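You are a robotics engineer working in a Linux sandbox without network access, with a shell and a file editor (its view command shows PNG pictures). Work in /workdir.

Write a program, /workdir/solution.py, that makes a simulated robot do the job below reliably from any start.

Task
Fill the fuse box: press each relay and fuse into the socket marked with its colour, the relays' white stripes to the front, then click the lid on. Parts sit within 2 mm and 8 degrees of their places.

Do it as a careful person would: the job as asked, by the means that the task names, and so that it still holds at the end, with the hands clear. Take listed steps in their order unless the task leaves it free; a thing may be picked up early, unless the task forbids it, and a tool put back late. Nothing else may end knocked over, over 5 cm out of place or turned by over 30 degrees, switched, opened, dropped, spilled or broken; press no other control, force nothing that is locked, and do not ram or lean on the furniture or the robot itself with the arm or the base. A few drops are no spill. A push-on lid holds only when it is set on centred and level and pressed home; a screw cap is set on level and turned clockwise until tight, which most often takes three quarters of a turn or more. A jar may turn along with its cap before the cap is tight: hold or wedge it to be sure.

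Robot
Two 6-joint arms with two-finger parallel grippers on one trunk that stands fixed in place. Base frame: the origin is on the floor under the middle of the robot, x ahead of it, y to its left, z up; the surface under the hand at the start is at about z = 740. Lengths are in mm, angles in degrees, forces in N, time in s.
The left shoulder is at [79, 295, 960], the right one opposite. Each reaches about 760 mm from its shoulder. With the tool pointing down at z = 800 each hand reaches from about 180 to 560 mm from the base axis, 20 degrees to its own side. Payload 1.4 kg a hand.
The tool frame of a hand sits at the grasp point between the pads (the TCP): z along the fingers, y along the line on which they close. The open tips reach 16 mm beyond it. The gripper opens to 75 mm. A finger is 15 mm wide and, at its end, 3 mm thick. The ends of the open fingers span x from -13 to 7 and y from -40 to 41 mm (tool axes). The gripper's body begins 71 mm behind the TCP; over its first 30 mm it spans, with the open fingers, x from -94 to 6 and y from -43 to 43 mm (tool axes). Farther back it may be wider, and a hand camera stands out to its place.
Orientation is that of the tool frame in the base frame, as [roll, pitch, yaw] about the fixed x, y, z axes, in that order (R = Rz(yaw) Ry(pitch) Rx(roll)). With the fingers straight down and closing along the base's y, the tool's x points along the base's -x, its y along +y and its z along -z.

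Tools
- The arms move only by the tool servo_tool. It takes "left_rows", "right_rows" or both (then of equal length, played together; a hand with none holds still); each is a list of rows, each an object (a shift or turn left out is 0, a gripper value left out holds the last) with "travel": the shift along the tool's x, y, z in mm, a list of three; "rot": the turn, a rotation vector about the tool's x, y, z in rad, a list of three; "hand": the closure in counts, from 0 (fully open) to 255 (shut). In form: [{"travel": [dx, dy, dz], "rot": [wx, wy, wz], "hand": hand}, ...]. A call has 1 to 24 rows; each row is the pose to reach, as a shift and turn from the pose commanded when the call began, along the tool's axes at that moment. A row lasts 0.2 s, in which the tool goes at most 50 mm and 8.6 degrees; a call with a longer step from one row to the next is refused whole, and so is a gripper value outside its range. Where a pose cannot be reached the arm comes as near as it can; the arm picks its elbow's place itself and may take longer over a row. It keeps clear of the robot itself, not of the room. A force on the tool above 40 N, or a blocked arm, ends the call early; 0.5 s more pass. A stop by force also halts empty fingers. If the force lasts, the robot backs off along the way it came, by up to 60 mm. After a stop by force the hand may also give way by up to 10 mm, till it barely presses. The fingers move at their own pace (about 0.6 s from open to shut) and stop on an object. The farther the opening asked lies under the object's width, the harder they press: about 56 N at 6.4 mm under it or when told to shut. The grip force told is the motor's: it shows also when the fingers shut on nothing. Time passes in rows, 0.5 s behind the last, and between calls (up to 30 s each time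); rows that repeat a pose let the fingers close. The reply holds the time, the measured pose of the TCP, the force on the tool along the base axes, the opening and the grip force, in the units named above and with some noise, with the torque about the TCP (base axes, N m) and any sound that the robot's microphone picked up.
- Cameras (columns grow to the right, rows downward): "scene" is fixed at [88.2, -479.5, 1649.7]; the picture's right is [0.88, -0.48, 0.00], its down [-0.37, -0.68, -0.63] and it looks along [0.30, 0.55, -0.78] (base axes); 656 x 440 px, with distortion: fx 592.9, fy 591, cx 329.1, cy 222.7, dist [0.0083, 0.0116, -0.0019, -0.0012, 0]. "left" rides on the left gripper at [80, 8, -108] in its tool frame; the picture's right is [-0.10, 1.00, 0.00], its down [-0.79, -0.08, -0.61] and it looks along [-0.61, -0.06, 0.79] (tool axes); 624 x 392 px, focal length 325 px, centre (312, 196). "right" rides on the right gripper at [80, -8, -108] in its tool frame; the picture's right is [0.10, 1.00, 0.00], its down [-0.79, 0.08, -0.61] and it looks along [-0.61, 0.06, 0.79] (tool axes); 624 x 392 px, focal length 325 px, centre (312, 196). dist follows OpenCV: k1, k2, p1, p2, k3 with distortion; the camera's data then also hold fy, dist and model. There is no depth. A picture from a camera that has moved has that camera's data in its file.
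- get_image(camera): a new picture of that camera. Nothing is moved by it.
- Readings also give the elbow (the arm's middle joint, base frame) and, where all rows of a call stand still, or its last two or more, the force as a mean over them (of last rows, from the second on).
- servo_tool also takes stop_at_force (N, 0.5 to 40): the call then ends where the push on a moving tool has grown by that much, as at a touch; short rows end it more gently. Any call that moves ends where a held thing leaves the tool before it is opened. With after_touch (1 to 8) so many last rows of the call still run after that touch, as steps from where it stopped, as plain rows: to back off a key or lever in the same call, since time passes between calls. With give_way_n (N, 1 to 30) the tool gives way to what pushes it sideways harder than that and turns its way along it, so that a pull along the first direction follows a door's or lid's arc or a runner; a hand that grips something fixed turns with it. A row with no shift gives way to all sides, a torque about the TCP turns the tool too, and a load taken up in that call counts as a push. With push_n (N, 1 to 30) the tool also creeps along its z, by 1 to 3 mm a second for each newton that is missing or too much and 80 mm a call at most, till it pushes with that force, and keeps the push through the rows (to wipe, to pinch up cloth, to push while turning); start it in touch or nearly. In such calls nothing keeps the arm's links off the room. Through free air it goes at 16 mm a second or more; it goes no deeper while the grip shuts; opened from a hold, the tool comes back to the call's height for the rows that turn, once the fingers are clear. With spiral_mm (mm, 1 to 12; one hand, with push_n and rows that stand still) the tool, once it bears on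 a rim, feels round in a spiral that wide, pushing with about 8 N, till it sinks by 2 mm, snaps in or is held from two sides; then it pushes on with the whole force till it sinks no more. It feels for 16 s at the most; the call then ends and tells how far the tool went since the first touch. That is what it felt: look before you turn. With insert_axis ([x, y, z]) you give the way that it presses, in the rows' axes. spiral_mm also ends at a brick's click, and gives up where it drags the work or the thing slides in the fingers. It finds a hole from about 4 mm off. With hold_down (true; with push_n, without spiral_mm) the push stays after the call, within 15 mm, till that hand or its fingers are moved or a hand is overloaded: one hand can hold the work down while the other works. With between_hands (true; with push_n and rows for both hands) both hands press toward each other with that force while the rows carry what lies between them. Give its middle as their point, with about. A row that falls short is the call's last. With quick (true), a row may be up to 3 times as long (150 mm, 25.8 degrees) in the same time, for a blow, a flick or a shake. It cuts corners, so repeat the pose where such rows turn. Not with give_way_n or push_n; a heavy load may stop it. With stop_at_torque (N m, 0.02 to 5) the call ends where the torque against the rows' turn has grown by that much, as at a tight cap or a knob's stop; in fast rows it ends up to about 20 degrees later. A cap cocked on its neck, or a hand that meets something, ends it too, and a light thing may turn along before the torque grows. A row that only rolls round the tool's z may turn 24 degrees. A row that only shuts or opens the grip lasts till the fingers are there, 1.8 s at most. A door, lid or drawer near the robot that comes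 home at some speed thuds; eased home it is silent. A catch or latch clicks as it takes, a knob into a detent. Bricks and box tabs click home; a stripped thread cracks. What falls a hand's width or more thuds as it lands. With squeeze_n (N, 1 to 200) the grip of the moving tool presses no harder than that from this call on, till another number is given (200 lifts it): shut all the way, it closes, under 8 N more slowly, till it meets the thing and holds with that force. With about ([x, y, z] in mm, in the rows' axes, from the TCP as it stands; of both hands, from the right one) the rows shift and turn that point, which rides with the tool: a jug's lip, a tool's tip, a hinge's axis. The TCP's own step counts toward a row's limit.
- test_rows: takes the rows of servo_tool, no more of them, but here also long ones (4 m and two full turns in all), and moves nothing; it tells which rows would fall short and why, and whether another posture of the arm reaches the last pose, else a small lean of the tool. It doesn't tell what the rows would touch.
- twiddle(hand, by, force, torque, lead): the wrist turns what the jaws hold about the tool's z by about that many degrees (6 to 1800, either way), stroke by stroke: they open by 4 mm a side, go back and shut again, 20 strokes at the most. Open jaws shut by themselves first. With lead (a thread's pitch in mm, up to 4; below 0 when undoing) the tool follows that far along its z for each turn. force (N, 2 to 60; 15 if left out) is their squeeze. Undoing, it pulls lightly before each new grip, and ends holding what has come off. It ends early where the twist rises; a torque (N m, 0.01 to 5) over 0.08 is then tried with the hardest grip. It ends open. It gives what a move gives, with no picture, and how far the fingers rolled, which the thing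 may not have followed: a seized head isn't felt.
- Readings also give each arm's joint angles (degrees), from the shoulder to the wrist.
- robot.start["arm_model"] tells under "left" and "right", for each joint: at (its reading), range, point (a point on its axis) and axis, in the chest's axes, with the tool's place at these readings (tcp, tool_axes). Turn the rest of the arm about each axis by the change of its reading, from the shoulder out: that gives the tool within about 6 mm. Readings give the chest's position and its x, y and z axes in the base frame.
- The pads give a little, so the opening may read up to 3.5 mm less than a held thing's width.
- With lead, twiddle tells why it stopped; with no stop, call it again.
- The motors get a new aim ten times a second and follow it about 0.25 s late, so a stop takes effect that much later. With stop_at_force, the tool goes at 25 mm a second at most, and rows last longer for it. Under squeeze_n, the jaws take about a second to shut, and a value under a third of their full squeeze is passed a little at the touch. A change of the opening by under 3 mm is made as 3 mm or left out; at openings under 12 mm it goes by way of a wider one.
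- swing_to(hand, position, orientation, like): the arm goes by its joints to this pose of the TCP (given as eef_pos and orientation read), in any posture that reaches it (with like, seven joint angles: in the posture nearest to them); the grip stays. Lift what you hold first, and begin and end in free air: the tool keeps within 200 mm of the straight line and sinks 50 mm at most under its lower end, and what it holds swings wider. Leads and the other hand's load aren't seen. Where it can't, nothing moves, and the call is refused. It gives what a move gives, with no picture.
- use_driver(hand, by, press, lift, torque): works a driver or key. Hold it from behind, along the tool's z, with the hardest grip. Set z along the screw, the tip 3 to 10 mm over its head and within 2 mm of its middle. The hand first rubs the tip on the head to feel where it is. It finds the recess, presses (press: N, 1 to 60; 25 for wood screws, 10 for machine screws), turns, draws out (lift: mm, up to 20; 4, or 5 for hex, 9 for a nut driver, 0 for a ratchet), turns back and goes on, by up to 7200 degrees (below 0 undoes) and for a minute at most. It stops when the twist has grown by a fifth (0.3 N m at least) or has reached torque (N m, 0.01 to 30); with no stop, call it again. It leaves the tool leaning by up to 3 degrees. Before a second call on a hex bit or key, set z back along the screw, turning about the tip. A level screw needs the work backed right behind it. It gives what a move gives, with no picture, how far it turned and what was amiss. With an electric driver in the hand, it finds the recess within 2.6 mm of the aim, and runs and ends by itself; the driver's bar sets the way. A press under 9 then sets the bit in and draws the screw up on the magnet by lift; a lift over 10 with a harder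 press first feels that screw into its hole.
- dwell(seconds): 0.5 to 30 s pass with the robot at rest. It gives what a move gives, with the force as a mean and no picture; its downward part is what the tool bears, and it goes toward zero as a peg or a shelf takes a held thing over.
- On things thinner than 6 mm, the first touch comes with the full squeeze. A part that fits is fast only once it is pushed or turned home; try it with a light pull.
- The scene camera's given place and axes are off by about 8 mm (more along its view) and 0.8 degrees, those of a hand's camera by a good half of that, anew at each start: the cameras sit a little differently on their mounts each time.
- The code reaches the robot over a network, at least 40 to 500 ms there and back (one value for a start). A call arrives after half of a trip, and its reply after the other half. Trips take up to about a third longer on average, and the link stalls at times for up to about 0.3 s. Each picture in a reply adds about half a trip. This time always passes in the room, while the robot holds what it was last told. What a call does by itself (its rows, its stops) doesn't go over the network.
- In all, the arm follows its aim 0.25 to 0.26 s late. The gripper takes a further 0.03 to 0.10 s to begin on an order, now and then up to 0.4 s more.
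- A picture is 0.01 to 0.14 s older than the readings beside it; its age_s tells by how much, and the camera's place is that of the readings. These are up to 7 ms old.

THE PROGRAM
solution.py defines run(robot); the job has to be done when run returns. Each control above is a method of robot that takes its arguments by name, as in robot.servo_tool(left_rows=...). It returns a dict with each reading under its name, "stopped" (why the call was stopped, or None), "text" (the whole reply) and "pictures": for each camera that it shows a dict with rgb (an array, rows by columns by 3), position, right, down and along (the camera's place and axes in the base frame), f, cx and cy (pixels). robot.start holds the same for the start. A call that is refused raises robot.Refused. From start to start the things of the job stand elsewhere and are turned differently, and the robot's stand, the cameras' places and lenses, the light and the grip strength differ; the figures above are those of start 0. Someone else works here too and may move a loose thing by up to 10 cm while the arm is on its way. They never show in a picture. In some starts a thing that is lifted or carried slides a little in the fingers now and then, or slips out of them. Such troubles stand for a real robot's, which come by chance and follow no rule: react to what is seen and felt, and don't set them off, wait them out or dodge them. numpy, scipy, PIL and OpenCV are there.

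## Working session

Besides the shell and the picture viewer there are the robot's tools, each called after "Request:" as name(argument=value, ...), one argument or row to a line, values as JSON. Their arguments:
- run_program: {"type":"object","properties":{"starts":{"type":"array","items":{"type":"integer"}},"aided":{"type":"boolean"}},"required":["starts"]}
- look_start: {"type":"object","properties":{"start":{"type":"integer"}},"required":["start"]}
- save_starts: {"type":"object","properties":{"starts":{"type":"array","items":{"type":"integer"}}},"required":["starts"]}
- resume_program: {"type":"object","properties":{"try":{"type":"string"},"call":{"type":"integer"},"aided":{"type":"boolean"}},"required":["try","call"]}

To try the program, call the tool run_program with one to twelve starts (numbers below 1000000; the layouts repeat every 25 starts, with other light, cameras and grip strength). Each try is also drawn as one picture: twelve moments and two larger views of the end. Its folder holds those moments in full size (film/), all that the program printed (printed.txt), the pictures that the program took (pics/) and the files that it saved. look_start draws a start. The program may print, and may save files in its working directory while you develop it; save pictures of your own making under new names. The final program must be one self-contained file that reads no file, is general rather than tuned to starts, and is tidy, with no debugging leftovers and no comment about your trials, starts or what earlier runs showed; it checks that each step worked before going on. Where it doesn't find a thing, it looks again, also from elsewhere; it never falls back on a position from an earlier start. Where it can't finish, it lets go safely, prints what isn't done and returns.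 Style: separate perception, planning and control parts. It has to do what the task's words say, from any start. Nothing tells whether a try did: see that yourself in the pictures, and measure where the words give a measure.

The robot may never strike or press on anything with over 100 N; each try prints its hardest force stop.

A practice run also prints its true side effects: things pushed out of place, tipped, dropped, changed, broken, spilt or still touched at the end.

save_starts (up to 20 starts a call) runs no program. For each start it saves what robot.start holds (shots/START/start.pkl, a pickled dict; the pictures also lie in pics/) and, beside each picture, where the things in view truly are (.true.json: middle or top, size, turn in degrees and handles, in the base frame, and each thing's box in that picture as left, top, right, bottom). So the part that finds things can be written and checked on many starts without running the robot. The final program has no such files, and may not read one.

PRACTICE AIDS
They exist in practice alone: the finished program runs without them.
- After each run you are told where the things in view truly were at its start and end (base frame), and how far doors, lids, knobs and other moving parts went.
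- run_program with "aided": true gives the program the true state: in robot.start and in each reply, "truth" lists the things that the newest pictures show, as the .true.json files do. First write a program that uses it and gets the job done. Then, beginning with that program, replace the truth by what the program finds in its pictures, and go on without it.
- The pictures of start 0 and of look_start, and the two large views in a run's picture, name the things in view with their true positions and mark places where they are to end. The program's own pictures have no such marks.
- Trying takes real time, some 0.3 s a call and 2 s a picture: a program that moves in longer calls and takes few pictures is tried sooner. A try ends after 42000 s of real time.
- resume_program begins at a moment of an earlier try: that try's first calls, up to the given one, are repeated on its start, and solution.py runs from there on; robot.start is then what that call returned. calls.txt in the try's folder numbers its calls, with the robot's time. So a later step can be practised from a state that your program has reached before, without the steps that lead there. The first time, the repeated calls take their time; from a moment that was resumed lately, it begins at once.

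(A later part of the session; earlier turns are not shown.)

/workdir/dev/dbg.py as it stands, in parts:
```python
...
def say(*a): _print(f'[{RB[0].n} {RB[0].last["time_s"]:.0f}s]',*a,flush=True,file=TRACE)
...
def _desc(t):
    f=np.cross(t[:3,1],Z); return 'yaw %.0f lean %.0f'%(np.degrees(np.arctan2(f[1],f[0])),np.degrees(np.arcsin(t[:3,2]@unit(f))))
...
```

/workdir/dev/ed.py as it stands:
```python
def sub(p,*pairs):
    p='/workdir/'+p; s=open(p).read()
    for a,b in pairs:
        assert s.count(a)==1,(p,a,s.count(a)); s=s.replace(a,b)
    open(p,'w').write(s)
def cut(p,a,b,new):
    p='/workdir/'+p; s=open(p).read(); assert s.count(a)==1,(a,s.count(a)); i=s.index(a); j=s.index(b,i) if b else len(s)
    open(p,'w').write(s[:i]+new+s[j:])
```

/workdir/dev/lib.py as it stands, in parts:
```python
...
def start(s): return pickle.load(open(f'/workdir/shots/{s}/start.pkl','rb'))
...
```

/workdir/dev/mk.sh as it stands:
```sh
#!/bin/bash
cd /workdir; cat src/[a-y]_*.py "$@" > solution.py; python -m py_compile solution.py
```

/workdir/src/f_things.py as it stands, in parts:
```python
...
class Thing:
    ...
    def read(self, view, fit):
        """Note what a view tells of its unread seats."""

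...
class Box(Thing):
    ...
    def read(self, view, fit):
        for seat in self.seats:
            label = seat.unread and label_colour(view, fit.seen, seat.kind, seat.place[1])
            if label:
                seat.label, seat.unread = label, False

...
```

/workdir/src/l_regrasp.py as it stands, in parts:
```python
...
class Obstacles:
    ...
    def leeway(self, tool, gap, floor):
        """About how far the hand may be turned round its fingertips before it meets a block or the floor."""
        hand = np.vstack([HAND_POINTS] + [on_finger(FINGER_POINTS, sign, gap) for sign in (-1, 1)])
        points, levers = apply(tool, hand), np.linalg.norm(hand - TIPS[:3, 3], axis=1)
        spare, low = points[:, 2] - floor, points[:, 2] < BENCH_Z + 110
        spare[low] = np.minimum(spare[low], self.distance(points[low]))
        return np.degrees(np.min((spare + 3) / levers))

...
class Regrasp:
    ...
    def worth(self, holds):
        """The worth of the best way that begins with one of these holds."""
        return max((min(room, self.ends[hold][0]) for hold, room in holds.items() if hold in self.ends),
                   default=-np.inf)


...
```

```bash
cat /tmp/a0.txt /tmp/a1.txt; cat /tmp/bash_jobs.1000/cc0cefd59849/stderr | tail
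```

```text
0 fuse 3 box y 138 holder [ 509. -182.] 1 | restr > r y91 l45>y-89 l-45 slot8 room 40/11 lw 11 > done 13 34s
0 fuse 8 box y 138 holder [ 509. -182.] 1 | restl > r y-30 l45>y-89 l-45 slot2 room 32/33 lw 8 > done 13 21s
2 fuse 3 box y 79 holder [ 422. -176.] -14 | restr > r y89 l45>y-90 l-45 box8 room 45/8 lw 10 > done 13 28s
2 fuse 8 box y 79 holder [ 422. -176.] -14 | restl > r y29 l45>y-104 l-45 slot4 room 39/34 lw 11 > done 13 20s
4 fuse 3 box y 85 holder [352. -88.] 31 | restl > r y-30 l45>y-90 l-45 box8 room 15/7 lw 13 > done 13 29s
4 fuse 8 box y 85 holder [352. -88.] 31 | restl > r y62 l45>y-59 l-45 slot2 room 46/36 lw 8 > done 13 20s
6 fuse 3 box y 34 holder [ 343. -208.] -10 | restr > r y123 l45>y-100 l-45 slot8 room 21/42 lw 11 > done 13 23s
6 fuse 8 box y 34 holder [ 343. -208.] -10 | r y93 l45>y-100 l-45 slot4 room 56/40 lw 11 > done 13 7s
8 fuse 3 box y -40 holder [ 456. -298.] 4 | restl > r y90 l45>y-90 l-45 box7 room 51/24 lw 8 > done 13 23s
8 fuse 8 box y -40 holder [ 456. -298.] 4 | restr > r y90 l45>y-90 l-45 box8 room 45/29 lw 10 > done 13 22s
10 fuse 3 box y 23 holder [ 346. -205.] 5 | restr > r y120 l45>y-85 l-45 slot8 room 26/27 lw 11 > done 13 21s
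10 fuse 8 box y 23 holder [ 346. -205.] 5 | r y27 l45>y-85 l-45 slot2 room 61/44 lw 8 > done 13 6s
12 fuse 3 box y 14 holder [ 415. -211.] 35 | restl > r y88 l45>y125 l-45 slot1 room 60/39 lw 11 > done 13 21s
12 fuse 8 box y 14 holder [ 415. -211.] 35 | restl > r y94 l45>y125 l-45 slot1 room 56/39 lw 11 > done 13 20s
14 fuse 3 box y -24 holder [ 517. -374.] -22 | r y-17 l45>y-90 l-45 box8 room 41/26 lw 13 > done 13 9s
14 fuse 8 box y -24 holder [ 517. -374.] -22 | r y-12 l45>y-112 l-45 slot2 room 50/34 lw 8 > done 13 8s
16 fuse 3 box y 24 holder [ 596. -242.] 18 | restr > r y89 l45>y-90 l-45 box8 room 44/17 lw 6 > done 13 28s
16 fuse 8 box y 24 holder [ 596. -242.] 18 | restr > r y88 l45>y108 l-45 slot3 room 44/24 lw 5 > done 13 30s
18 fuse 3 box y 29 holder [ 483. -301.] -37 | restl > r y92 l45>y-90 l-45 box8 room 51/17 lw 10 > done 13 26s
18 fuse 8 box y 29 holder [ 483. -301.] -37 | restr > restr > r y92 l45>y-90 l-45 box8 room 38/17 lw 10 > done 13 33s
20 fuse 3 box y 0 holder [ 576. -302.] -2 | restr > r y89 l45>y-90 l-45 box8 room 43/22 lw 10 > done 13 22s
20 fuse 8 box y 0 holder [ 576. -302.] -2 | r y-20 l45>y-90 l-45 box8 room 30/22 lw 10 > done 13 14s
22 fuse 3 box y -7 holder [ 469. -354.] -26 | restr > r y87 l45>y-90 l-45 box8 room 44/23 lw 11 > done 13 20s
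22 fuse 8 box y -7 holder [ 469. -354.] -26 | restr > r y92 l45>y-116 l-45 slot3 room 41/40 lw 10 > done 13 20s
24 fuse 3 box y 21 holder [ 520. -253.] 27 | restr > r y90 l45>y117 l-45 slot1 room 45/37 lw 7 > done 13 21s
24 fuse 8 box y 21 holder [ 520. -253.] 27 | restl > r y57 l45>y117 l-45 slot1 room 41/37 lw 7 > done 13 21s
1 fuse 3 box y 24 holder [ 553. -239.] -7 | restl > r y91 l45>y-90 l-45 box7 room 52/12 lw 8 > done 13 29s
1 fuse 8 box y 24 holder [ 553. -239.] -7 | r y1 l45>y-97 l-45 slot2 room 25/31 lw 8 > done 13 8s
3 fuse 3 box y 60 holder [ 363. -160.] 22 | restl > r y7 l45>y112 l-45 slot2 room 55/21 lw 10 > done 13 27s
3 fuse 8 box y 60 holder [ 363. -160.] 22 | restl > r y29 l45>y-68 l-45 slot2 room 62/35 lw 8 > done 13 19s
5 fuse 3 box y 45 holder [ 346. -252.] -23 | restr > r y-32 l45>y-113 l-45 slot8 room 39/45 lw 11 > done 13 22s
5 fuse 8 box y 45 holder [ 346. -252.] -23 | restl > r y63 l45>y-113 l-45 slot8 room 59/45 lw 11 > done 13 19s
7 fuse 3 box y 37 holder [ 488. -290.] -17 | r y9 l45>y-90 l-45 box8 room 58/15 lw 10 > done 13 15s
7 fuse 8 box y 37 holder [ 488. -290.] -17 | restr > r y89 l45>y-107 l-45 slot3 room 44/38 lw 10 > done 13 23s
9 fuse 3 box y 4 holder [ 591. -282.] 9 | restr > r y89 l45>y-90 l-45 box8 room 44/21 lw 9 > done 13 23s
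9 fuse 8 box y 4 holder [ 591. -282.] 9 | restl > r y-25 l45>y-90 l-45 box8 room 40/21 lw 10 > done 13 24s
11 fuse 3 box y 33 holder [ 453. -251.] -27 | restr > r y89 l45>y-117 l-45 slot8 room 40/30 lw 11 > done 13 22s
11 fuse 8 box y 33 holder [ 453. -251.] -27 | r y71 l45>y-117 l-45 slot4 room 28/30 lw 11 > done 13 13s
13 fuse 3 box y 30 holder [ 400. -249.] 26 | restr > r y120 l45>y116 l-45 slot5 room 30/30 lw 11 > done 13 20s
13 fuse 8 box y 30 holder [ 400. -249.] 26 | restl > r y89 l45>y116 l-45 slot2 room 52/43 lw 10 > done 13 19s
15 fuse 3 box y 30 holder [ 469. -256.] -9 | r y-64 l45>y-99 l-45 slot8 room 25/22 lw 11 > done 13 14s
15 fuse 8 box y 30 holder [ 469. -256.] -9 | restl > r y59 l45>y-99 l-45 slot3 room 60/38 lw 10 > done 13 20s
17 fuse 3 box y 24 holder [ 571. -267.] 22 | r y-69 l45>y-90 l-45 box8 room 19/18 lw 10 > done 13 14s
17 fuse 8 box y 24 holder [ 571. -267.] 22 | restr > r y118 l45>y112 l-45 slot7 room 32/24 lw 8 > done 13 28s
19 fuse 3 box y 101 holder [ 386. -140.] 17 | restl > r y27 l45>y-73 l-45 slot8 room 52/18 lw 11 > done 13 29s
19 fuse 8 box y 101 holder [ 386. -140.] 17 | r y64 l45>y-73 l-45 slot2 room 31/41 lw 8 > done 13 6s
21 fuse 3 box y -39 holder [ 407. -310.] 35 | restl > r y62 l45>y-90 l-45 box8 room 53/29 lw 8 > done 13 19s
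21 fuse 8 box y -39 holder [ 407. -310.] 35 | r y87 l45>y-90 l-45 box8 room 45/29 lw 10 > done 13 7s
23 fuse 3 box y -53 holder [ 389. -256.] 37 | restl > r y92 l45>y127 l-45 slot1 room 51/43 lw 11 > done 13 21s
23 fuse 8 box y -53 holder [ 389. -256.] 37 | restl > r y59 l45>y-90 l-45 box8 room 43/32 lw 10 > done 13 18s
```

```bash
cd /workdir && cat dev/z_lay.py dev/z_fuses.py dev/z_slip.py dev/z_cfg.py dev/dbg.py dev/dig.py dev/t127.py
```

```text
# experiment: lay fuses down on purpose and log the true pose of the held one
import random
LAY=dict(left=3,chance=0.45,rng=None,done=set())
_carry=Worker.carry
def carry(w,c):
    if LAY['rng'] is None: LAY['rng']=random.Random(int(w.robot.start['left_eef_pos'][0]*10)+LAY.get('seed',0))
    s=c.source
    if s.kind is Fuse and s.thing is not w.box and LAY['left']>0 and s.holds not in LAY['done'] and (s.holds=='blue' or LAY['rng'].random()<LAY['chance']):
        LAY['left']-=1; LAY['done'].add(s.holds); say('LAY',s.holds); w.pick(c)
    else: _carry(w,c)
Worker.carry=carry
def _near(name,p):
    c=[t for t in RB[0].truth or [] if t['name']==name]
    t=min(c,key=lambda t:np.linalg.norm(np.array(t['centre'])-p),default=None)
    return t and (t['centre'],t['yaw'],t['tilt'])
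def _sight2(f,t,arm,view,**k):
    if f and isinstance(t,Stray): say('   truth stray',_near(t.name,t.latest[:3,3]),'believed',apply(t.latest@t.local,Z*5))
    if f and isinstance(arm.load,HeldPart) and not arm.load.tracked:
        P=inverse(f.seen)@inverse(arm.mount)@arm.load.grip
        box=[x['centre'] for x in RB[0].truth or [] if x['name']=='fuse box']
        say('   truth held',_near(arm.load.name,arm.tool[:3,3]),'believed',apply(P,Z*5),turn_vector(P),box)
hook(Thing,'sight',_sight2)
def _held2(P,w,arm,t):
    if P is not None and isinstance(arm.load,HeldPart) and not arm.load.tracked:
        say('   truth in',_near(arm.load.name,arm.tool[:3,3]),'believed',apply(P,Z*5),turn_vector(P))
hook(Worker,'held_in',_held2)

# experiment: fuses only
_takes=Seat.takes
Seat.takes=lambda s,src: s.kind is Fuse and _takes(s,src)
LAY.update(left=4,chance=0.6)
MOST_STEPS=45

# experiment: lose parts on the way, as in a slip
import random
DROP=dict(go=False,rows=None,left=0,rng=None,kinds=(Relay,Fuse),chance=1.0,arm=None,every=False)
class Slippy:
    def __init__(s,arm): s.arm=arm; s.r=arm.robot
    def __getattr__(s,n): return getattr(s.r,n)
    def servo_tool(s,**kw):
        arm=s.arm; key=arm.side+'_rows'; rows=kw[key]
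        if DROP['rows'] is None or not arm.load: return s.r.servo_tool(**kw)
        k=DROP['rows']
        if k>=len(rows): DROP['rows']-=len(rows); return s.r.servo_tool(**kw)
        DROP['rows']=None; load,arm.load=arm.load,None; rows=rows[:k+3]
        for r in rows[k:]: r['hand']=int(254*(1-min(load.width+8,75)/75))
        arm.take(s.r.servo_tool(**{key:rows})); arm.trim(); say('DROP',load.name,'row',k,arm.tool[:3,3])
        arm.grip(0); raise Slip(load,arm.tool[:3,3])
_init=Worker.__init__
def init(w,robot):
    _init(w,robot); DROP['rng']=random.Random(int(robot.start['left_eef_pos'][0]*10)+DROP.get('seed',0))
    for a in w.arms: a.robot=Slippy(a)
Worker.__init__=init
_carry=Worker.carry
def carry(w,c):
    go=(DROP['every'] or c.source.thing is not w.box) and DROP['left']>0 and c.source.kind in DROP['kinds'] and DROP['rng'].random()<DROP['chance']
    DROP['rows']=DROP['rng'].randint(3,18) if go else None; DROP['left']-=go
    DROP['name']=f'{c.source.holds} {c.source.kind.name}'; DROP['from']=c.source.pose(c.arm)[:3,3]
    try: _carry(w,c)
    finally: DROP['rows']=None
Worker.carry=carry
DROP.update(left=2,chance=0.3,every=True,seed=2)


# ---- dev instrumentation
import pickle, time, traceback
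np.set_printoptions(suppress=True,precision=2,linewidth=200)
LOG=[]; RB=[None]
class Rec:
    def __init__(s,robot): s.r=robot; s.start=robot.start; s.Refused=robot.Refused; s.last=robot.start; s.truth=robot.start.get('truth'); s.n=0
    def __getattr__(s,name):
        def call(**kw):
            r=getattr(s.r,name)(**kw); s.n+=1
            q=r
            if name=='get_image':
                q=dict(r); q['pictures']={c:{**p,'rgb':cv2.imencode('.png',p['rgb'])[1]} for c,p in r['pictures'].items()}
            LOG.append(dict(name=name,kw=kw,r=q,last=s.last,n=s.n))
            if name=='get_image': s.truth=r.get('truth')
            elif name!='test_rows':
                s.last=r
                x=[l for l in r['text'].split('\n') if not l.startswith(('left_','right_','chest','time_s','left joints','right joints','stops so'))]
                if x: say('REPLY',x)
            return r
        return call
def P6(T): return np.r_[T[:3,3],turn_vector(T)]
TRACE=open('trace.txt','w')
_print=print
def say(*a): _print(f'[{RB[0].n} {RB[0].last["time_s"]:.0f}s]',*a,flush=True,file=TRACE)
def print(*a): _print(*a); say('PRINT',*a)
def hook(owner,name,after=None,before=None):
    isdict=isinstance(owner,dict); old=owner[name] if isdict else getattr(owner,name)
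    def new(*a,**k):
        if before: before(*a,**k)
        r=old(*a,**k)
        if after: after(r,*a,**k)
        return r
    if isdict: owner[name]=new
    else: setattr(owner,name,new)
def mark(**k):
    if LOG: LOG[-1].setdefault('marks',[]).append(k)
def _sight(f,t,arm,view,**k):
    say('  see',t.name,arm.side,*((P6(t.latest),'sup %.2f'%f.support,f.count,'sag',arm.sag[:2]) if f else ('NONE',)))
    mark(what='sight',name=t.name,seen=f and f.seen,mount=arm.mount,camera=arm.camera,gap=arm.gap,seats=[(s.holds,s.rise) for s in t.seats])
hook(Thing,'sight',_sight)
def _track(f,l,arm,view):
    say('  held',P6(inverse(l.first)@l.grip),'sup %.2f'%f.support,f.count)
    mark(what='track',first=l.first,grip=l.grip,mount=arm.mount,colour=l.pieces[0].colour,width=l.width)
hook(Load,'track',_track)
hook(Arm,'calibrate',lambda r,a,v: say('  mount',a.side,P6(inverse(a.told_mount)@inverse(a.mount_fits[-1].seen))[:3],'%.2f'%a.mount_fits[-1].support))
hook(Worker,'find',lambda r,w,t,*a,**k: say('FOUND',t.name,[s.label or s.holds for s in t.seats]))
hook(Worker,'carry',before=lambda w,c: say('CARRY',c.arm.side,c.source.holds,'from',c.source.thing.name,c.source.place,'to',c.socket,'lean',c.lean,'room %.0f'%c.room))
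hook(Worker,'held_in',lambda r,w,a,t: say('  inbox',None if r is None else P6(r),'F',a.force,'lead',(a.aim-a.read)[:3,3]))
hook(Worker,'take',lambda r,w,a,t,lo,g,*x,**k: say('  took',None if r is None else P6(g@r),'gap',a.gap))
hook(Worker,'press',lambda r,w,a,h: say('  pressed',r,[(e['n'],e['r'][a.side+'_ft_force'][2]) for e in LOG[-8:] if e['name']=='servo_tool']))
hook(Worker,'check_seat',lambda r,w,a,s: say('  seat',s,'(%s)'%s.label,s.holds,'rise %.1f'%s.rise,s.fast))
hook(Worker,'try_entry',lambda r,w,a,s,e,o,l: say('ENTRY',s.kind.name,a.side,'swept' if e is SWEPT else 'aimed',o,l,None if r is None else P6(r)))
hook(Worker,'feel_pins',lambda r,w,a,s: say('FELT',P6(inverse(a.load.first)@a.load.grip)))
hook(Worker,'read_again',before=lambda w,k: say('READ AGAIN',k.name))
def _true(name): return [(t['centre'],t['yaw'],t['tilt']) for t in RB[0].truth or [] if t['name']==name and (t['tilt']>20 or not 763<t['centre'][2]<790)]
hook(Worker,'search',lambda r,w,k,c: say('STRAY',c,k.name,w.stray and (P6(w.stray.latest),'pins',-(w.stray.latest@w.stray.local)[:3,2]),_true(c+' '+k.name)))
hook(Scan,'note_seat',lambda r,sc,k,c: r and say('IN SEAT',[(str(s),round(s.rise,1)) for t in sc.things for s in t.seats if s.holds==c and not s.done]))
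hook(Scan,'identify',lambda r,sc,k,c,sp: say('  identify',sp,r and P6(r.latest)))
def _desc(t):
    f=np.cross(t[:3,1],Z); return 'yaw %.0f lean %.0f'%(np.degrees(np.arctan2(f[1],f[0])),np.degrees(np.arcsin(t[:3,2]@unit(f))))
def _regrasp(m,R,misses):
    say('REGRASP',m and (m[0].side,m[2],_desc(R.start@m[1]),'leeway %.1f'%R.obstacles.leeway(R.start@m[1],m[2]+12,R.floor),'->',str(m[3]) if isinstance(m[3],Seat) else (m[3][:3,3],-m[3][:3,2],_desc(m[3]@m[1])),'%.1f'%R.worth(R.here)))
hook(Regrasp,'first_move',_regrasp)
hook(Worker,'lift_lid',before=lambda w,c: say('LID',c.arm.side,'lean',c.lean,'room %.0f'%c.room,'to',P6(c.end),[t['centre']+[t['yaw']] for t in RB[0].truth or [] if 'lid' in t['name']]))
hook(Worker,'drag',before=lambda w,st,a,t,sh: say('DRAG',a.side,_desc(st.latest@t),sh))
_run=run
def run(robot):
    RB[0]=Rec(robot); t0=time.process_time()
    try: _run(RB[0])
    except Exception: say('CRASH',traceback.format_exc()); _print('CRASH')
    finally:
        say('END cpu %.0f'%(time.process_time()-t0),'pictures',sum(e['name']=='get_image' for e in LOG))
        pickle.dump(LOG,open('log.pkl','wb'))
import sys,re,glob
for d in sorted(sum((glob.glob(f'/workdir/runs/{a}*') for a in sys.argv[1:]),[])):
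    print('=====',d); n=0; tries=[]; k=0; prev=None
    for l in open(d+'/trace.txt'):
        l=l.rstrip(); body=re.sub(r'^\[\d+ \d+s\] *','',l)
        nums=lambda: [float(x) for x in re.findall(r'-?\d+\.?\d*(?:e-?\d+)?',body)]
        show=False
        if body.startswith('CARRY'):
            if k: tries.append(k)
            k=0; last=l
        elif body.startswith('ENTRY'): k+=1
        elif body.startswith('inbox'): show='None' in body
        elif body.startswith('held'):
            v=nums(); show=abs(v[2])>3 or abs(v[4])>4.5 or abs(v[0])>3.5 or v[6]<0.6
        elif body.startswith('see'): show='NONE' in body or float(body.split('sup ')[1][:4])<0.7
        elif body.startswith('seat'): 
            w=body.split(); r=float(w[-2]); show= w[-1]!='True' and not (6<r<10.5 and body.split('(')[1].split(')')[0]!=w[-4])
        elif body.startswith('pressed'): show='True' not in body
        elif body.startswith('REPLY'): show=body!="REPLY ['heard: snap']"
        elif body.startswith('took'): v=nums(); show='None' in body or max(map(abs,v[:3]))>2.6
        elif body.startswith('mount'): show=False
        elif body.startswith('FOUND'): show=not any(x in body for x in ("['grey', 'black', 'purple', 'black', 'grey', 'orange', 'yellow', 'blue', 'green', 'red', 'yellow', 'orange', 'green']","['grey', 'grey', 'black', 'purple', 'black']","['yellow', 'yellow', 'green', 'green', 'orange', 'orange', 'red', 'blue']","lid []"))
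        else: show=True
        if show and body!=prev: print(l[:230]); prev=body
    print('entries',tries+[k])
import glob,re,sys
for f in sorted(glob.glob(f'/workdir/runs/{sys.argv[1]}*/trace.txt')):
    L=[re.sub(r'^\[(\d+) \d+s\] *',r'\1 ',l.rstrip()) for l in open(f)]
    filled=set()
    for i,l in enumerate(L):
        if ' seat fuse place' in l and 'box' in l and l.endswith('True'): filled.add(l.split()[4])
        if ' REGRASP (' in l and ', 30.0,' in l and 'fuse place' in l:
            out=[]
            for m in L[i+1:]:
                if ' REGRASP' in m or ' CARRY' in m or 'STRAY' in m: break
                if 'FELT' in m: out.append('felt '+m.split('[')[1].split()[2] )
                if 'truth held' in m and not any('hover' in o for o in out): out.append('hover tilt '+re.search(r', (\d+)\) believed',m)[1] if 'None' not in m else 'hover ?')
                if 'ENTRY' in m:
                    v=re.findall(r'-?\d+\.?\d*',m.split('[')[-1]); out.append('('+','.join('%.1f'%float(x) for x in v[:3])+')')
                if 'PRINT Setback' in m: out.append(m.split('PRINT Setback: the')[1][:25])
                if ' seat ' in m: out.append('OK' ); break
            print(f.split('/')[-2][-3:],l.split()[0],''.join(sorted(filled)),re.sub(r' +',' ',re.sub(r'leeway [\d.]+|of the fuse|fuse place|[\',()]|30.0','',l.split('REGRASP')[1])),'|',re.sub(r' +',' ',' '.join(out)))
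```

```bash
cd /workdir && python - <<'EOF'
exec(open('dev/ed.py').read())
sub('dev/dbg.py',
('''    say('REGRASP',m and (m[0].side,m[2],_desc(R.start@m[1]),'leeway %.1f'%R.obstacles.leeway(R.start@m[1],m[2]+12,R.floor),'->',str(m[3]) if isinstance(m[3],Seat) else (m[3][:3,3],-m[3][:3,2],_desc(m[3]@m[1])),'%.1f'%R.worth(R.here)))''',
'''    say('REGRASP',m and (m[0].side,m[3],_desc(m[1]),'leeway %.1f'%R.obstacles.leeway(m[1],m[3]+12,R.floor),'->',(str(m[4]),_desc(m[4].thing.latest@m[2])) if isinstance(m[4],Seat) else (m[4][:3,3],-m[4][:3,2],_desc(m[4]@m[2])),'%.1f'%R.worth(R.here)))'''))
EOF
dev/mk.sh dev/dbg.py dev/z_lay.py dev/z_fuses.py; python -c "import solution"
```

```text
(no output)
```

Request:
run_program(
  starts=[100,102,104,107,113,120],
  aided=true,
)

```text
start 100: the program ran to its end; ended at 941 s after 398 calls; force stops 0; side effects: none; picture: runs/055_start100/film.png
truly, at the start (base frame, mm): grey relay middle [420.0, 422.0, 767.0], turned -66.0 degrees; black relay middle [444.0, 369.0, 767.0], turned -66.0 degrees; purple relay middle [461.0, 472.0, 767.0], turned -66.0 degrees; black relay middle [485.0, 419.0, 767.0], turned -66.0 degrees; grey relay middle [397.0, 475.0, 767.0], turned -66.0 degrees; orange fuse middle [537.0, -113.0, 765.0], turned -89.0 degrees; yellow fuse middle [479.0, -114.0, 765.0], turned -89.0 degrees; blue fuse middle [538.0, -251.0, 765.0], turned -89.0 degrees; green fuse middle [480.0, -206.0, 765.0], turned -89.0 degrees; red fuse middle [538.0, -205.0, 765.0], turned -89.0 degrees; yellow fuse middle [479.0, -160.0, 765.0], turned -89.0 degrees; orange fuse middle [537.0, -159.0, 765.0], turned -89.0 degrees; green fuse middle [480.0, -252.0, 765.0], turned -89.0 degrees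; fuse box lid middle [620.0, 428.0, 773.0], turned -93.0 degrees; relay holder middle [447.0, 434.0, 750.0], turned -66.0 degrees; scrap tray middle [405.0, -670.0, 754.0], turned -90.0 degrees
truly, at the end (base frame, mm): grey relay middle [420.0, 422.0, 767.0], turned -66.0 degrees; black relay middle [444.0, 369.0, 767.0], turned -66.0 degrees; purple relay middle [461.0, 472.0, 767.0], turned -66.0 degrees; black relay middle [485.0, 419.0, 767.0], turned -66.0 degrees; grey relay middle [397.0, 475.0, 767.0], turned -66.0 degrees; orange fuse middle [498.0, 227.0, 781.0], turned -90.0 degrees; yellow fuse middle [498.0, 74.0, 781.0], turned 90.0 degrees; blue fuse middle [359.0, -247.0, 757.0], turned -90.0 degrees; green fuse middle [498.0, 135.0, 781.0], turned -90.0 degrees; red fuse middle [498.0, 105.0, 782.0], turned -90.0 degrees; yellow fuse middle [498.0, 196.0, 781.0], turned -90.0 degrees; orange fuse middle [356.0, -175.0, 744.0], turned -89.0 degrees; green fuse middle [498.0, 13.0, 781.0], turned -90.0 degrees; fuse box lid middle [620.0, 428.0, 773.0], turned -93.0 degrees; relay holder middle [447.0, 434.0, 750.0], turned -66.0 degrees; scrap tray middle [405.0, -670.0, 754.0], turned -90.0 degrees
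Setback: the blue fuse can't be brought to a seat for now.
Setback: the orange fuse isn't where it was.
Setback: the orange fuse has moved.
Setback: the orange fuse has moved.
Setback: the orange fuse has moved.
Setback: the orange fuse has moved.
Setback: the orange fuse has moved.
Setback: the orange fuse has moved.
Setback: the orange fuse has moved.
Setback: the orange fuse has moved.
Setback: the orange fuse has moved.
Setback: the orange fuse isn't where it was.
Not done: relay place 1 of the fuse box isn't filled; relay place 2 of the fuse box isn't filled; relay place 3 of the fuse box isn't filled; relay place 4 of the fuse box isn't filled; relay place 5 of the fuse box isn't filled; fuse place 3 of the fuse box isn't filled; fuse place 7 of the fuse box isn't filled; the lid isn't on.

start 102: the program ran to its end; ended at 832 s after 394 calls; force stops 0; side effects: none; picture: runs/055_start102/film.png
truly, at the start (base frame, mm): grey relay middle [348.0, 370.0, 767.0], turned -102.0 degrees; black relay middle [336.0, 313.0, 767.0], turned -102.0 degrees; purple relay middle [411.0, 386.0, 767.0], turned -102.0 degrees; black relay middle [398.0, 329.0, 767.0], turned -102.0 degrees; grey relay middle [360.0, 426.0, 767.0], turned -102.0 degrees; orange fuse middle [467.0, -116.0, 765.0], turned -104.0 degrees; yellow fuse middle [411.0, -102.0, 765.0], turned -104.0 degrees; blue fuse middle [434.0, -250.0, 765.0], turned -104.0 degrees; green fuse middle [389.0, -192.0, 765.0], turned -104.0 degrees; red fuse middle [445.0, -205.0, 765.0], turned -104.0 degrees; yellow fuse middle [400.0, -147.0, 765.0], turned -104.0 degrees; orange fuse middle [456.0, -161.0, 765.0], turned -104.0 degrees; green fuse middle [378.0, -236.0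, 765.0], turned -104.0 degrees; fuse box lid middle [620.0, 403.0, 773.0], turned -97.0 degrees; relay holder middle [376.0, 364.0, 750.0], turned -102.0 degrees; scrap tray middle [405.0, -720.0, 754.0], turned -90.0 degrees
truly, at the end (base frame, mm): grey relay middle [348.0, 370.0, 767.0], turned -102.0 degrees; black relay middle [336.0, 313.0, 767.0], turned -102.0 degrees; purple relay middle [411.0, 386.0, 767.0], turned -102.0 degrees; black relay middle [398.0, 329.0, 767.0], turned -102.0 degrees; grey relay middle [360.0, 426.0, 767.0], turned -102.0 degrees; orange fuse middle [498.0, -6.0, 781.0], turned -90.0 degrees; yellow fuse middle [498.0, 146.0, 781.0], turned -90.0 degrees; blue fuse middle [498.0, 116.0, 781.0], turned 90.0 degrees; green fuse middle [498.0, 85.0, 781.0], turned -90.0 degrees; red fuse middle [498.0, 55.0, 781.0], turned 90.0 degrees; yellow fuse middle [498.0, 24.0, 781.0], turned -90.0 degrees; orange fuse middle [498.0, 177.0, 781.0], turned 90.0 degrees; green fuse middle [498.0, -37.0, 781.0], turned -90.0 degrees; fuse box lid middle [620.0, 403.0, 773.0], turned -97.0 degrees; relay holder middle [376.0, 364.0, 750.0], turned -102.0 degrees; fuse holder middle [422.0, -176.0, 750.0], turned -104.0 degrees
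Not done: relay place 1 of the fuse box isn't filled; relay place 2 of the fuse box isn't filled; relay place 3 of the fuse box isn't filled; relay place 4 of the fuse box isn't filled; relay place 5 of the fuse box isn't filled; the lid isn't on.

start 104: the program ran to its end; ended at 1358 s after 523 calls; force stops 1, the hardest at 41 N; side effects: none; picture: runs/055_start104/film.png
truly, at the start (base frame, mm): grey relay middle [316.0, 321.0, 767.0], turned -73.0 degrees; black relay middle [334.0, 265.0, 767.0], turned -73.0 degrees; purple relay middle [363.0, 366.0, 767.0], turned -73.0 degrees; black relay middle [380.0, 310.0, 767.0], turned -73.0 degrees; grey relay middle [299.0, 376.0, 767.0], turned -73.0 degrees; orange fuse middle [589.0, -62.0, 744.0], turned -55.0 degrees; yellow fuse middle [292.0, -44.0, 765.0], turned -59.0 degrees; blue fuse middle [413.0, -132.0, 765.0], turned -59.0 degrees; green fuse middle [340.0, -123.0, 765.0], turned -59.0 degrees; red fuse middle [389.0, -93.0, 765.0], turned -59.0 degrees; yellow fuse middle [316.0, -84.0, 765.0], turned -59.0 degrees; orange fuse middle [366.0, -54.0, 765.0], turned -59.0 degrees; green fuse middle [364.0, -162.0, 765.0], turned -59.0 degrees; fuse box lid middle [590.0, 429.0, 773.0], turned -82.0 degrees; fuse holder middle [353.0, -88.0, 750.0], turned -59.0 degrees; relay holder middle [344.0, 329.0, 750.0], turned -73.0 degrees
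truly, at the end (base frame, mm): grey relay middle [316.0, 321.0, 767.0], turned -73.0 degrees; black relay middle [334.0, 265.0, 767.0], turned -73.0 degrees; purple relay middle [363.0, 366.0, 767.0], turned -73.0 degrees; black relay middle [380.0, 310.0, 767.0], turned -73.0 degrees; grey relay middle [299.0, 376.0, 767.0], turned -73.0 degrees; orange fuse middle [319.0, 84.0, 744.0], turned 118.0 degrees; yellow fuse middle [498.0, 74.0, 781.0], turned -90.0 degrees; blue fuse middle [498.0, 166.0, 781.0], turned 90.0 degrees; green fuse middle [498.0, 135.0, 781.0], turned 90.0 degrees; red fuse middle [498.0, 105.0, 781.0], turned -90.0 degrees; yellow fuse middle [377.0, 92.0, 744.0], turned 125.0 degrees; orange fuse middle [498.0, 196.0, 781.0], turned 90.0 degrees; green fuse middle [498.0, 13.0, 782.0], turned -90.0 degrees; fuse box lid middle [590.0, 429.0, 773.0], turned -82.0 degrees; relay holder middle [344.0, 329.0, 750.0], turned -73.0 degrees; scrap tray middle [405.0, -670.0, 754.0], turned -90.0 degrees
Setback: the right hand was stopped on its way.
Setback: the orange fuse has moved.
Setback: the orange fuse has moved.
Setback: the orange fuse has moved.
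Setback: the yellow fuse has moved.
Setback: the fingers missed the orange fuse.
Not done: relay place 1 of the fuse box isn't filled; relay place 2 of the fuse box isn't filled; relay place 3 of the fuse box isn't filled; relay place 4 of the fuse box isn't filled; relay place 5 of the fuse box isn't filled; fuse place 1 of the fuse box isn't filled; fuse place 7 of the fuse box isn't filled; the lid isn't on.

start 107: the program ran to its end; ended at 774 s after 361 calls; force stops 0; side effects: none; picture: runs/055_start107/film.png
truly, at the start (base frame, mm): grey relay middle [441.0, 302.0, 767.0], turned -104.0 degrees; black relay middle [427.0, 246.0, 767.0], turned -104.0 degrees; purple relay middle [504.0, 317.0, 767.0], turned -104.0 degrees; black relay middle [490.0, 260.0, 767.0], turned -104.0 degrees; grey relay middle [454.0, 359.0, 767.0], turned -104.0 degrees; orange fuse middle [536.0, -232.0, 765.0], turned -107.0 degrees; yellow fuse middle [481.0, -215.0, 765.0], turned -107.0 degrees; blue fuse middle [496.0, -364.0, 765.0], turned -107.0 degrees; green fuse middle [454.0, -303.0, 765.0], turned -107.0 degrees; red fuse middle [509.0, -320.0, 765.0], turned -107.0 degrees; yellow fuse middle [467.0, -259.0, 765.0], turned -107.0 degrees; orange fuse middle [523.0, -276.0, 765.0], turned -107.0 degrees; green fuse middle [440.0, -347.0, 765.0], turned -107.0 degrees; fuse box lid middle [622.0, 333.0, 773.0], turned -91.0 degrees; relay holder middle [469.0, 295.0, 750.0], turned -104.0 degrees; fuse holder middle [488.0, -289.0, 750.0], turned -107.0 degrees
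truly, at the end (base frame, mm): grey relay middle [441.0, 302.0, 767.0], turned -104.0 degrees; black relay middle [427.0, 246.0, 767.0], turned -104.0 degrees; purple relay middle [504.0, 317.0, 767.0], turned -104.0 degrees; black relay middle [490.0, 260.0, 767.0], turned -104.0 degrees; grey relay middle [454.0, 359.0, 767.0], turned -104.0 degrees; orange fuse middle [498.0, 127.0, 781.0], turned 90.0 degrees; yellow fuse middle [498.0, 96.0, 781.0], turned -90.0 degrees; blue fuse middle [498.0, 66.0, 781.0], turned 90.0 degrees; green fuse middle [498.0, -87.0, 781.0], turned 90.0 degrees; red fuse middle [498.0, 5.0, 781.0], turned -90.0 degrees; yellow fuse middle [498.0, -26.0, 781.0], turned 90.0 degrees; orange fuse middle [498.0, -56.0, 781.0], turned -90.0 degrees; green fuse middle [498.0, 35.0, 781.0], turned -90.0 degrees; fuse box lid middle [622.0, 333.0, 773.0], turned -91.0 degrees; relay holder middle [469.0, 295.0, 750.0], turned -104.0 degrees; fuse holder middle [488.0, -289.0, 750.0], turned -107.0 degrees
Not done: relay place 1 of the fuse box isn't filled; relay place 2 of the fuse box isn't filled; relay place 3 of the fuse box isn't filled; relay place 4 of the fuse box isn't filled; relay place 5 of the fuse box isn't filled; the lid isn't on.

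start 113: the program ran to its end; ended at 915 s after 332 calls; force stops 0; side effects: none; picture: runs/055_start113/film.png
truly, at the start (base frame, mm): grey relay middle [444.0, 302.0, 767.0], turned -97.0 degrees; black relay middle [436.0, 244.0, 767.0], turned -97.0 degrees; purple relay middle [505.0, 323.0, 767.0], turned -97.0 degrees; black relay middle [498.0, 266.0, 767.0], turned -97.0 degrees; grey relay middle [451.0, 360.0, 767.0], turned -97.0 degrees; orange fuse middle [396.0, -174.0, 765.0], turned -64.0 degrees; yellow fuse middle [344.0, -199.0, 765.0], turned -64.0 degrees; blue fuse middle [456.0, -299.0, 765.0], turned -64.0 degrees; green fuse middle [384.0, -282.0, 765.0], turned -64.0 degrees; red fuse middle [436.0, -257.0, 765.0], turned -64.0 degrees; yellow fuse middle [364.0, -241.0, 765.0], turned -64.0 degrees; orange fuse middle [416.0, -216.0, 765.0], turned -64.0 degrees; fuse box lid middle [627.0, 311.0, 773.0], turned -96.0 degrees; relay holder middle [473.0, 298.0, 750.0], turned -97.0 degrees; fuse holder middle [400.0, -249.0, 750.0], turned -64.0 degrees; scrap tray middle [405.0, -770.0, 754.0], turned -90.0 degrees
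truly, at the end (base frame, mm): grey relay middle [444.0, 302.0, 767.0], turned -97.0 degrees; black relay middle [436.0, 244.0, 767.0], turned -97.0 degrees; purple relay middle [505.0, 323.0, 767.0], turned -97.0 degrees; black relay middle [498.0, 266.0, 767.0], turned -97.0 degrees; grey relay middle [451.0, 360.0, 767.0], turned -97.0 degrees; orange fuse middle [498.0, 127.0, 781.0], turned -90.0 degrees; yellow fuse middle [498.0, -26.0, 781.0], turned -90.0 degrees; blue fuse middle [382.0, 5.0, 744.0], turned -65.0 degrees; green fuse middle [498.0, 35.0, 781.0], turned -90.0 degrees; red fuse middle [351.0, 23.0, 747.0], turned -31.0 degrees; yellow fuse middle [351.0, -82.0, 744.0], turned -27.0 degrees; orange fuse middle [415.0, -216.0, 765.0], turned -64.0 degrees; green fuse middle [403.0, -324.0, 765.0], turned -64.0 degrees; fuse box lid middle [627.0, 311.0, 773.0], turned -96.0 degrees; relay holder middle [473.0, 298.0, 750.0], turned -97.0 degrees; fuse holder middle [399.0, -249.0, 750.0], turned -64.0 degrees
Setback: the orange fuse isn't where it was.
Setback: the right hand was stopped on its way.
Setback: the right hand was stopped on its way.
Setback: the right hand was stopped on its way.
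Setback: the right hand was stopped on its way.
Setback: the right hand was stopped on its way.
Setback: the right hand was stopped on its way.
Setback: the right hand was stopped on its way.
Setback: the right hand was stopped on its way.
Setback: the right hand was stopped on its way.
Setback: the right hand was stopped on its way.
Setback: the fingers missed the red fuse.
Not done: relay place 1 of the fuse box isn't filled; relay place 2 of the fuse box isn't filled; relay place 3 of the fuse box isn't filled; relay place 4 of the fuse box isn't filled; relay place 5 of the fuse box isn't filled; fuse place 2 of the fuse box isn't filled; fuse place 3 of the fuse box isn't filled; fuse place 5 of the fuse box isn't filled; fuse place 7 of the fuse box isn't filled; fuse place 8 of the fuse box isn't filled; the lid isn't on.

start 120: the program ran to its end; ended at 1045 s after 464 calls; force stops 0; side effects: none; picture: runs/055_start120/film.png
truly, at the start (base frame, mm): grey relay middle [423.0, 257.0, 767.0], turned -62.0 degrees; black relay middle [450.0, 205.0, 767.0], turned -62.0 degrees; purple relay middle [461.0, 309.0, 767.0], turned -62.0 degrees; black relay middle [487.0, 258.0, 767.0], turned -62.0 degrees; grey relay middle [396.0, 308.0, 767.0], turned -62.0 degrees; orange fuse middle [607.0, -234.0, 765.0], turned -92.0 degrees; blue fuse middle [603.0, -372.0, 765.0], turned -92.0 degrees; green fuse middle [546.0, -325.0, 765.0], turned -92.0 degrees; red fuse middle [604.0, -326.0, 765.0], turned -92.0 degrees; orange fuse middle [606.0, -280.0, 765.0], turned -92.0 degrees; green fuse middle [545.0, -370.0, 765.0], turned -92.0 degrees; fuse box lid middle [627.0, 308.0, 773.0], turned -91.0 degrees; relay holder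 middle [448.0, 270.0, 750.0], turned -62.0 degrees; scrap tray middle [405.0, -770.0, 754.0], turned -90.0 degrees; fuse holder middle [576.0, -302.0, 750.0], turned -92.0 degrees
truly, at the end (base frame, mm): grey relay middle [423.0, 257.0, 767.0], turned -62.0 degrees; black relay middle [450.0, 205.0, 767.0], turned -62.0 degrees; purple relay middle [461.0, 309.0, 767.0], turned -62.0 degrees; black relay middle [487.0, 258.0, 767.0], turned -62.0 degrees; grey relay middle [396.0, 308.0, 767.0], turned -62.0 degrees; orange fuse middle [498.0, 127.0, 781.0], turned -90.0 degrees; yellow fuse middle [498.0, 96.0, 781.0], turned 90.0 degrees; blue fuse middle [498.0, 66.0, 781.0], turned 90.0 degrees; green fuse middle [498.0, -87.0, 781.0], turned -90.0 degrees; red fuse middle [498.0, 5.0, 781.0], turned -90.0 degrees; green fuse middle [498.0, 35.0, 781.0], turned -90.0 degrees; fuse box lid middle [627.0, 308.0, 773.0], turned -91.0 degrees; relay holder middle [448.0, 270.0, 750.0], turned -62.0 degrees; fuse holder middle [576.0, -302.0, 750.0], turned -92.0 degrees; scrap tray middle [405.0, -770.0, 754.0], turned -90.0 degrees
Setback: the orange fuse isn't where it was.
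Setback: the fingers missed the green fuse.
Not done: relay place 1 of the fuse box isn't filled; relay place 2 of the fuse box isn't filled; relay place 3 of the fuse box isn't filled; relay place 4 of the fuse box isn't filled; relay place 5 of the fuse box isn't filled; the lid isn't on.
```

```bash
cd /workdir; python dev/dig.py 055_start100 | grep -v "truth\|held" | cut -c1-210 | head -90
```

```text
===== /workdir/runs/055_start100
[73 133s]   took [ 0.23  0.56  3.03  0.09 -0.31 -0.32] gap 7.7
[85 152s] LAY blue
[102 182s]   identify [ 346.52 -249.99  740.  ] [ 350.59 -246.58  752.86    0.      0.    177.54]
[102 182s] STRAY blue fuse (array([ 350.59, -246.58,  752.86,    0.  ,    0.  ,  177.54]), 'pins', array([-0., -0.,  1.])) [([359.0, -247.0, 757.0], -90.0, 0)]
[102 182s] REGRASP None
[102 182s] PRINT Setback: the blue fuse can't be brought to a seat for now.
[102 182s] LAY green
[117 227s]   identify [ 347.69 -181.27  740.  ] [ 347.78 -175.42  740.79    0.      0.    177.57]
[117 227s] STRAY green fuse (array([ 347.78, -175.42,  740.79,    0.  ,    0.  ,  177.57]), 'pins', array([-0.04, -1.  , -0.  ])) [([357.0, -183.0, 744.0], 89.0, 90)]
[117 227s] REGRASP ('right', 30.0, 'yaw -92 lean -7', 'leeway 16.5', '->', (array([ 350. , -139. ,  744.5]), array([-0.,  1., -0.]), 'yaw 90 lean -7'), '2.1')
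[119 252s]   see green fuse right [ 348.88 -175.7   742.62    0.      0.    177.26] sup 0.66 50 sag [1.05 2.36]
[121 254s]   see green fuse right [ 349.97 -173.69  741.84    0.      0.    177.02] sup 0.66 57 sag [1.27 2.26]
[133 282s]   identify [ 350.63 -156.1   740.  ] [ 351.18 -151.14  740.23    0.      0.      0.18]
[133 282s] STRAY green fuse (array([ 351.18, -151.14,  740.23,    0.  ,    0.  ,    0.18]), 'pins', array([-0.,  1., -0.])) [([360.0, -145.0, 744.0], 92.0, 90)]
[133 282s] REGRASP ('right', 30.0, 'yaw 90 lean 45', 'leeway 6.6', '->', ('fuse place 8 of the fuse holder', 'yaw -92 lean -45'), '14.1')
[151 338s]   seat fuse place 8 of the fuse holder (None) green rise 0.2 False
[205 430s]   pressed False [(199, 3.7), (201, 23.8), (202, 28.0), (203, 30.9), (204, 34.2), (205, 5.1)]
[251 507s] LAY yellow
[267 538s]   identify [ 356.12 -148.69  740.  ] [ 357.05 -143.7   742.09    0.      0.     -0.26]
[267 538s] STRAY yellow fuse (array([ 357.05, -143.7 ,  742.09,    0.  ,    0.  ,   -0.26]), 'pins', array([ 0.,  1., -0.])) [([367.0, -137.0, 744.0], -88.0, 90)]
[267 538s] REGRASP ('right', 30.0, 'yaw 90 lean 45', 'leeway 6.6', '->', ('fuse place 3 of the fuse holder', 'yaw -90 lean -45'), '29.7')
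[285 586s]   seat fuse place 3 of the fuse holder (None) yellow rise 2.0 False
[304 623s] LAY orange
[319 647s]   identify [ 343.32 -189.96  740.  ] [ 344.76 -183.63  742.91    0.      0.     -1.13]
[319 647s] STRAY orange fuse (array([ 344.76, -183.63,  742.91,    0.  ,    0.  ,   -1.13]), 'pins', array([ 0.02,  1.  , -0.  ])) [([356.0, -175.0, 744.0], -89.0, 90)]
[319 647s] REGRASP ('right', 30.0, 'yaw 89 lean 45', 'leeway 6.6', '->', ('fuse place 3 of the fuse holder', 'yaw -92 lean -45'), '30.0')
[321 664s]   see orange fuse right [ 340.02 -152.33  729.24   -0.      0.     -0.84] sup 0.52 23 sag [1.37 2.79]
[323 667s]   see orange fuse right NONE
[323 667s] PRINT Setback: the orange fuse isn't where it was.
[327 675s]   identify [ 343.1  -188.32  740.  ] [ 344.26 -184.34  742.59    0.      0.     -1.24]
[327 675s] STRAY orange fuse (array([ 344.26, -184.34,  742.59,    0.  ,    0.  ,   -1.24]), 'pins', array([ 0.02,  1.  , -0.  ])) [([356.0, -175.0, 744.0], -89.0, 90)]
[327 675s] REGRASP ('right', 30.0, 'yaw 89 lean 45', 'leeway 6.6', '->', ('fuse place 3 of the fuse holder', 'yaw -92 lean -45'), '30.0')
[329 694s] PRINT Setback: the orange fuse has moved.
[333 702s]   identify [ 343.37 -188.31  740.  ] [ 344.28 -184.25  743.17    0.      0.     -1.19]
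[333 702s] STRAY orange fuse (array([ 344.28, -184.25,  743.17,    0.  ,    0.  ,   -1.19]), 'pins', array([ 0.02,  1.  , -0.  ])) [([356.0, -175.0, 744.0], -89.0, 90)]
[333 702s] REGRASP ('right', 30.0, 'yaw 89 lean 45', 'leeway 6.6', '->', ('fuse place 3 of the fuse holder', 'yaw -92 lean -45'), '30.0')
[335 719s]   see orange fuse right [ 346.34 -151.01  724.96   -0.      0.     -2.49] sup 0.68 30 sag [0.9  2.27]
[337 721s] PRINT Setback: the orange fuse has moved.
[341 730s]   identify [ 343.28 -188.11  740.  ] [ 344.66 -184.35  743.09    0.      0.     -1.26]
[341 730s] STRAY orange fuse (array([ 344.66, -184.35,  743.09,    0.  ,    0.  ,   -1.26]), 'pins', array([ 0.02,  1.  , -0.  ])) [([356.0, -175.0, 744.0], -89.0, 90)]
[341 730s] REGRASP ('right', 30.0, 'yaw 89 lean 45', 'leeway 6.6', '->', ('fuse place 3 of the fuse holder', 'yaw -92 lean -45'), '30.0')
[343 747s]   see orange fuse right [ 343.12 -155.09  727.61   -0.      0.     -2.57] sup 0.68 30 sag [1.08 2.17]
[345 749s]   see orange fuse right [ 367.84 -127.6   738.73   -0.      0.     -4.65] sup 0.62 23 sag [1.62 1.11]
[345 749s] PRINT Setback: the orange fuse has moved.
[349 758s]   identify [ 343.19 -188.25  740.  ] [ 344.55 -184.37  743.12    0.      0.     -1.23]
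[349 758s] STRAY orange fuse (array([ 344.55, -184.37,  743.12,    0.  ,    0.  ,   -1.23]), 'pins', array([ 0.02,  1.  , -0.  ])) [([356.0, -175.0, 744.0], -89.0, 90)]
[349 758s] REGRASP ('right', 30.0, 'yaw 89 lean 45', 'leeway 6.6', '->', ('fuse place 3 of the fuse holder', 'yaw -92 lean -45'), '30.0')
[351 774s]   see orange fuse right [ 346.2  -143.24  726.55   -0.      0.     -2.16] sup 0.67 28 sag [1.7  2.49]
[351 774s] PRINT Setback: the orange fuse has moved.
[355 782s]   identify [ 343.06 -188.52  740.  ] [ 344.13 -184.09  744.21    0.      0.     -1.27]
[355 782s] STRAY orange fuse (array([ 344.13, -184.09,  744.21,    0.  ,    0.  ,   -1.27]), 'pins', array([ 0.02,  1.  , -0.  ])) [([356.0, -175.0, 744.0], -89.0, 90)]
[355 782s] REGRASP ('right', 30.0, 'yaw 89 lean 45', 'leeway 6.6', '->', ('fuse place 3 of the fuse holder', 'yaw -92 lean -45'), '30.0')
[359 801s]   see orange fuse right [ 364.18 -125.67  736.09   -0.      0.     -4.67] sup 0.60 24 sag [1.76 1.18]
[359 801s] PRINT Setback: the orange fuse has moved.
[363 809s]   identify [ 343.12 -188.43  740.  ] [ 344.79 -184.38  743.13    0.      0.     -1.32]
[363 809s] STRAY orange fuse (array([ 344.79, -184.38,  743.13,    0.  ,    0.  ,   -1.32]), 'pins', array([ 0.02,  1.  , -0.  ])) [([356.0, -175.0, 744.0], -89.0, 90)]
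[363 809s] REGRASP ('right', 30.0, 'yaw 89 lean 45', 'leeway 6.6', '->', ('fuse place 3 of the fuse holder', 'yaw -92 lean -45'), '30.0')
[367 828s]   see orange fuse right [ 364.07 -122.67  736.8    -0.      0.     -4.86] sup 0.63 24 sag [1.77 1.28]
[367 828s] PRINT Setback: the orange fuse has moved.
[371 836s]   identify [ 343.52 -188.37  740.  ] [ 344.73 -184.2   743.12    0.      0.     -1.22]
[371 836s] STRAY orange fuse (array([ 344.73, -184.2 ,  743.12,    0.  ,    0.  ,   -1.22]), 'pins', array([ 0.02,  1.  , -0.  ])) [([356.0, -175.0, 744.0], -89.0, 90)]
[371 836s] REGRASP ('right', 30.0, 'yaw 89 lean 45', 'leeway 6.6', '->', ('fuse place 3 of the fuse holder', 'yaw -92 lean -45'), '30.0')
[373 851s]   see orange fuse right [ 339.6  -147.9   727.84   -0.      0.     -0.51] sup 0.51 22 sag [1.39 2.93]
[373 851s] PRINT Setback: the orange fuse has moved.
[377 859s]   identify [ 343.02 -188.23  740.  ] [ 344.45 -184.17  742.71    0.      0.     -1.16]
[377 859s] STRAY orange fuse (array([ 344.45, -184.17,  742.71,    0.  ,    0.  ,   -1.16]), 'pins', array([ 0.02,  1.  , -0.  ])) [([356.0, -175.0, 744.0], -89.0, 90)]
[377 859s] REGRASP ('right', 30.0, 'yaw 89 lean 45', 'leeway 6.6', '->', ('fuse place 3 of the fuse holder', 'yaw -92 lean -45'), '30.0')
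[379 875s]   see orange fuse right [ 346.09 -147.55  725.22   -0.      0.     -2.79] sup 0.68 30 sag [1.21 2.29]
[379 875s] PRINT Setback: the orange fuse has moved.
[383 883s]   identify [ 343.22 -188.36  740.  ] [ 344.54 -184.09  743.32    0.      0.     -1.15]
[383 883s] STRAY orange fuse (array([ 344.54, -184.09,  743.32,    0.  ,    0.  ,   -1.15]), 'pins', array([ 0.02,  1.  , -0.  ])) [([356.0, -175.0, 744.0], -89.0, 90)]
[383 883s] REGRASP ('right', 30.0, 'yaw 89 lean 45', 'leeway 6.6', '->', ('fuse place 3 of the fuse holder', 'yaw -92 lean -45'), '30.0')
[385 899s]   see orange fuse right [ 340.49 -145.96  725.51   -0.      0.     -2.36] sup 0.67 28 sag [1.3  2.49]
[385 899s] PRINT Setback: the orange fuse has moved.
[389 907s]   identify [ 342.98 -188.37  740.  ] [ 344.37 -183.77  742.64    0.      0.     -1.06]
[389 907s] STRAY orange fuse (array([ 344.37, -183.77,  742.64,    0.  ,    0.  ,   -1.06]), 'pins', array([ 0.02,  1.  , -0.  ])) [([356.0, -175.0, 744.0], -89.0, 90)]
[389 907s] REGRASP ('right', 30.0, 'yaw 89 lean 45', 'leeway 6.6', '->', ('fuse place 3 of the fuse holder', 'yaw -92 lean -45'), '30.0')
[391 924s]   see orange fuse right [ 343.68 -164.86  738.95   -0.      0.     -3.42] sup 0.51 20 sag [0.62 2.35]
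[393 927s]   see orange fuse right NONE
[393 927s] PRINT Setback: the orange fuse isn't where it was.
[397 935s]   identify [ 343.23 -188.3   740.  ] [ 344.28 -184.07  743.6     0.      0.     -1.29]
[397 935s] STRAY orange fuse (array([ 344.28, -184.07,  743.6 ,    0.  ,    0.  ,   -1.29]), 'pins', array([ 0.02,  1.  , -0.  ])) [([356.0, -175.0, 744.0], -89.0, 90)]
[398 941s] PRINT Not done: relay place 1 of the fuse box isn't filled; relay place 2 of the fuse box isn't filled; relay place 3 of the fuse box isn't filled; relay place 4 of the fuse box isn't filled; relay p
[398 941s] END cpu 278 pictures 140
entries [1, 1, 1, 2, 1, 1, 2, 1, 2, 1]
```

```bash
cd /workdir && cat dev/show.py; SC=1 python dev/show.py 2 055_start100:319,321,323,329,135,137
```

```text
exec(open('/workdir/dev/lib.py').read())
ims=[];labs=[]
for a in sys.argv[2:]:
    run,ns=a.split(':'); L={e['n']:e for e in load_log(run)}
    for n in map(int,ns.split(',')):
        while L[n]['name']!='get_image': n-=1
        ims.append(list(L[n]['r']['pictures'].values())[0]['rgb'][:,:,::-1].copy()); labs.append(f'{run} {n}')
ims=[cv2.resize(i,None,fx=float(os.environ.get("SC",1)),fy=float(os.environ.get("SC",1)),interpolation=cv2.INTER_AREA) for i in ims]
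montage(ims,int(sys.argv[1]),'a',labs)
```

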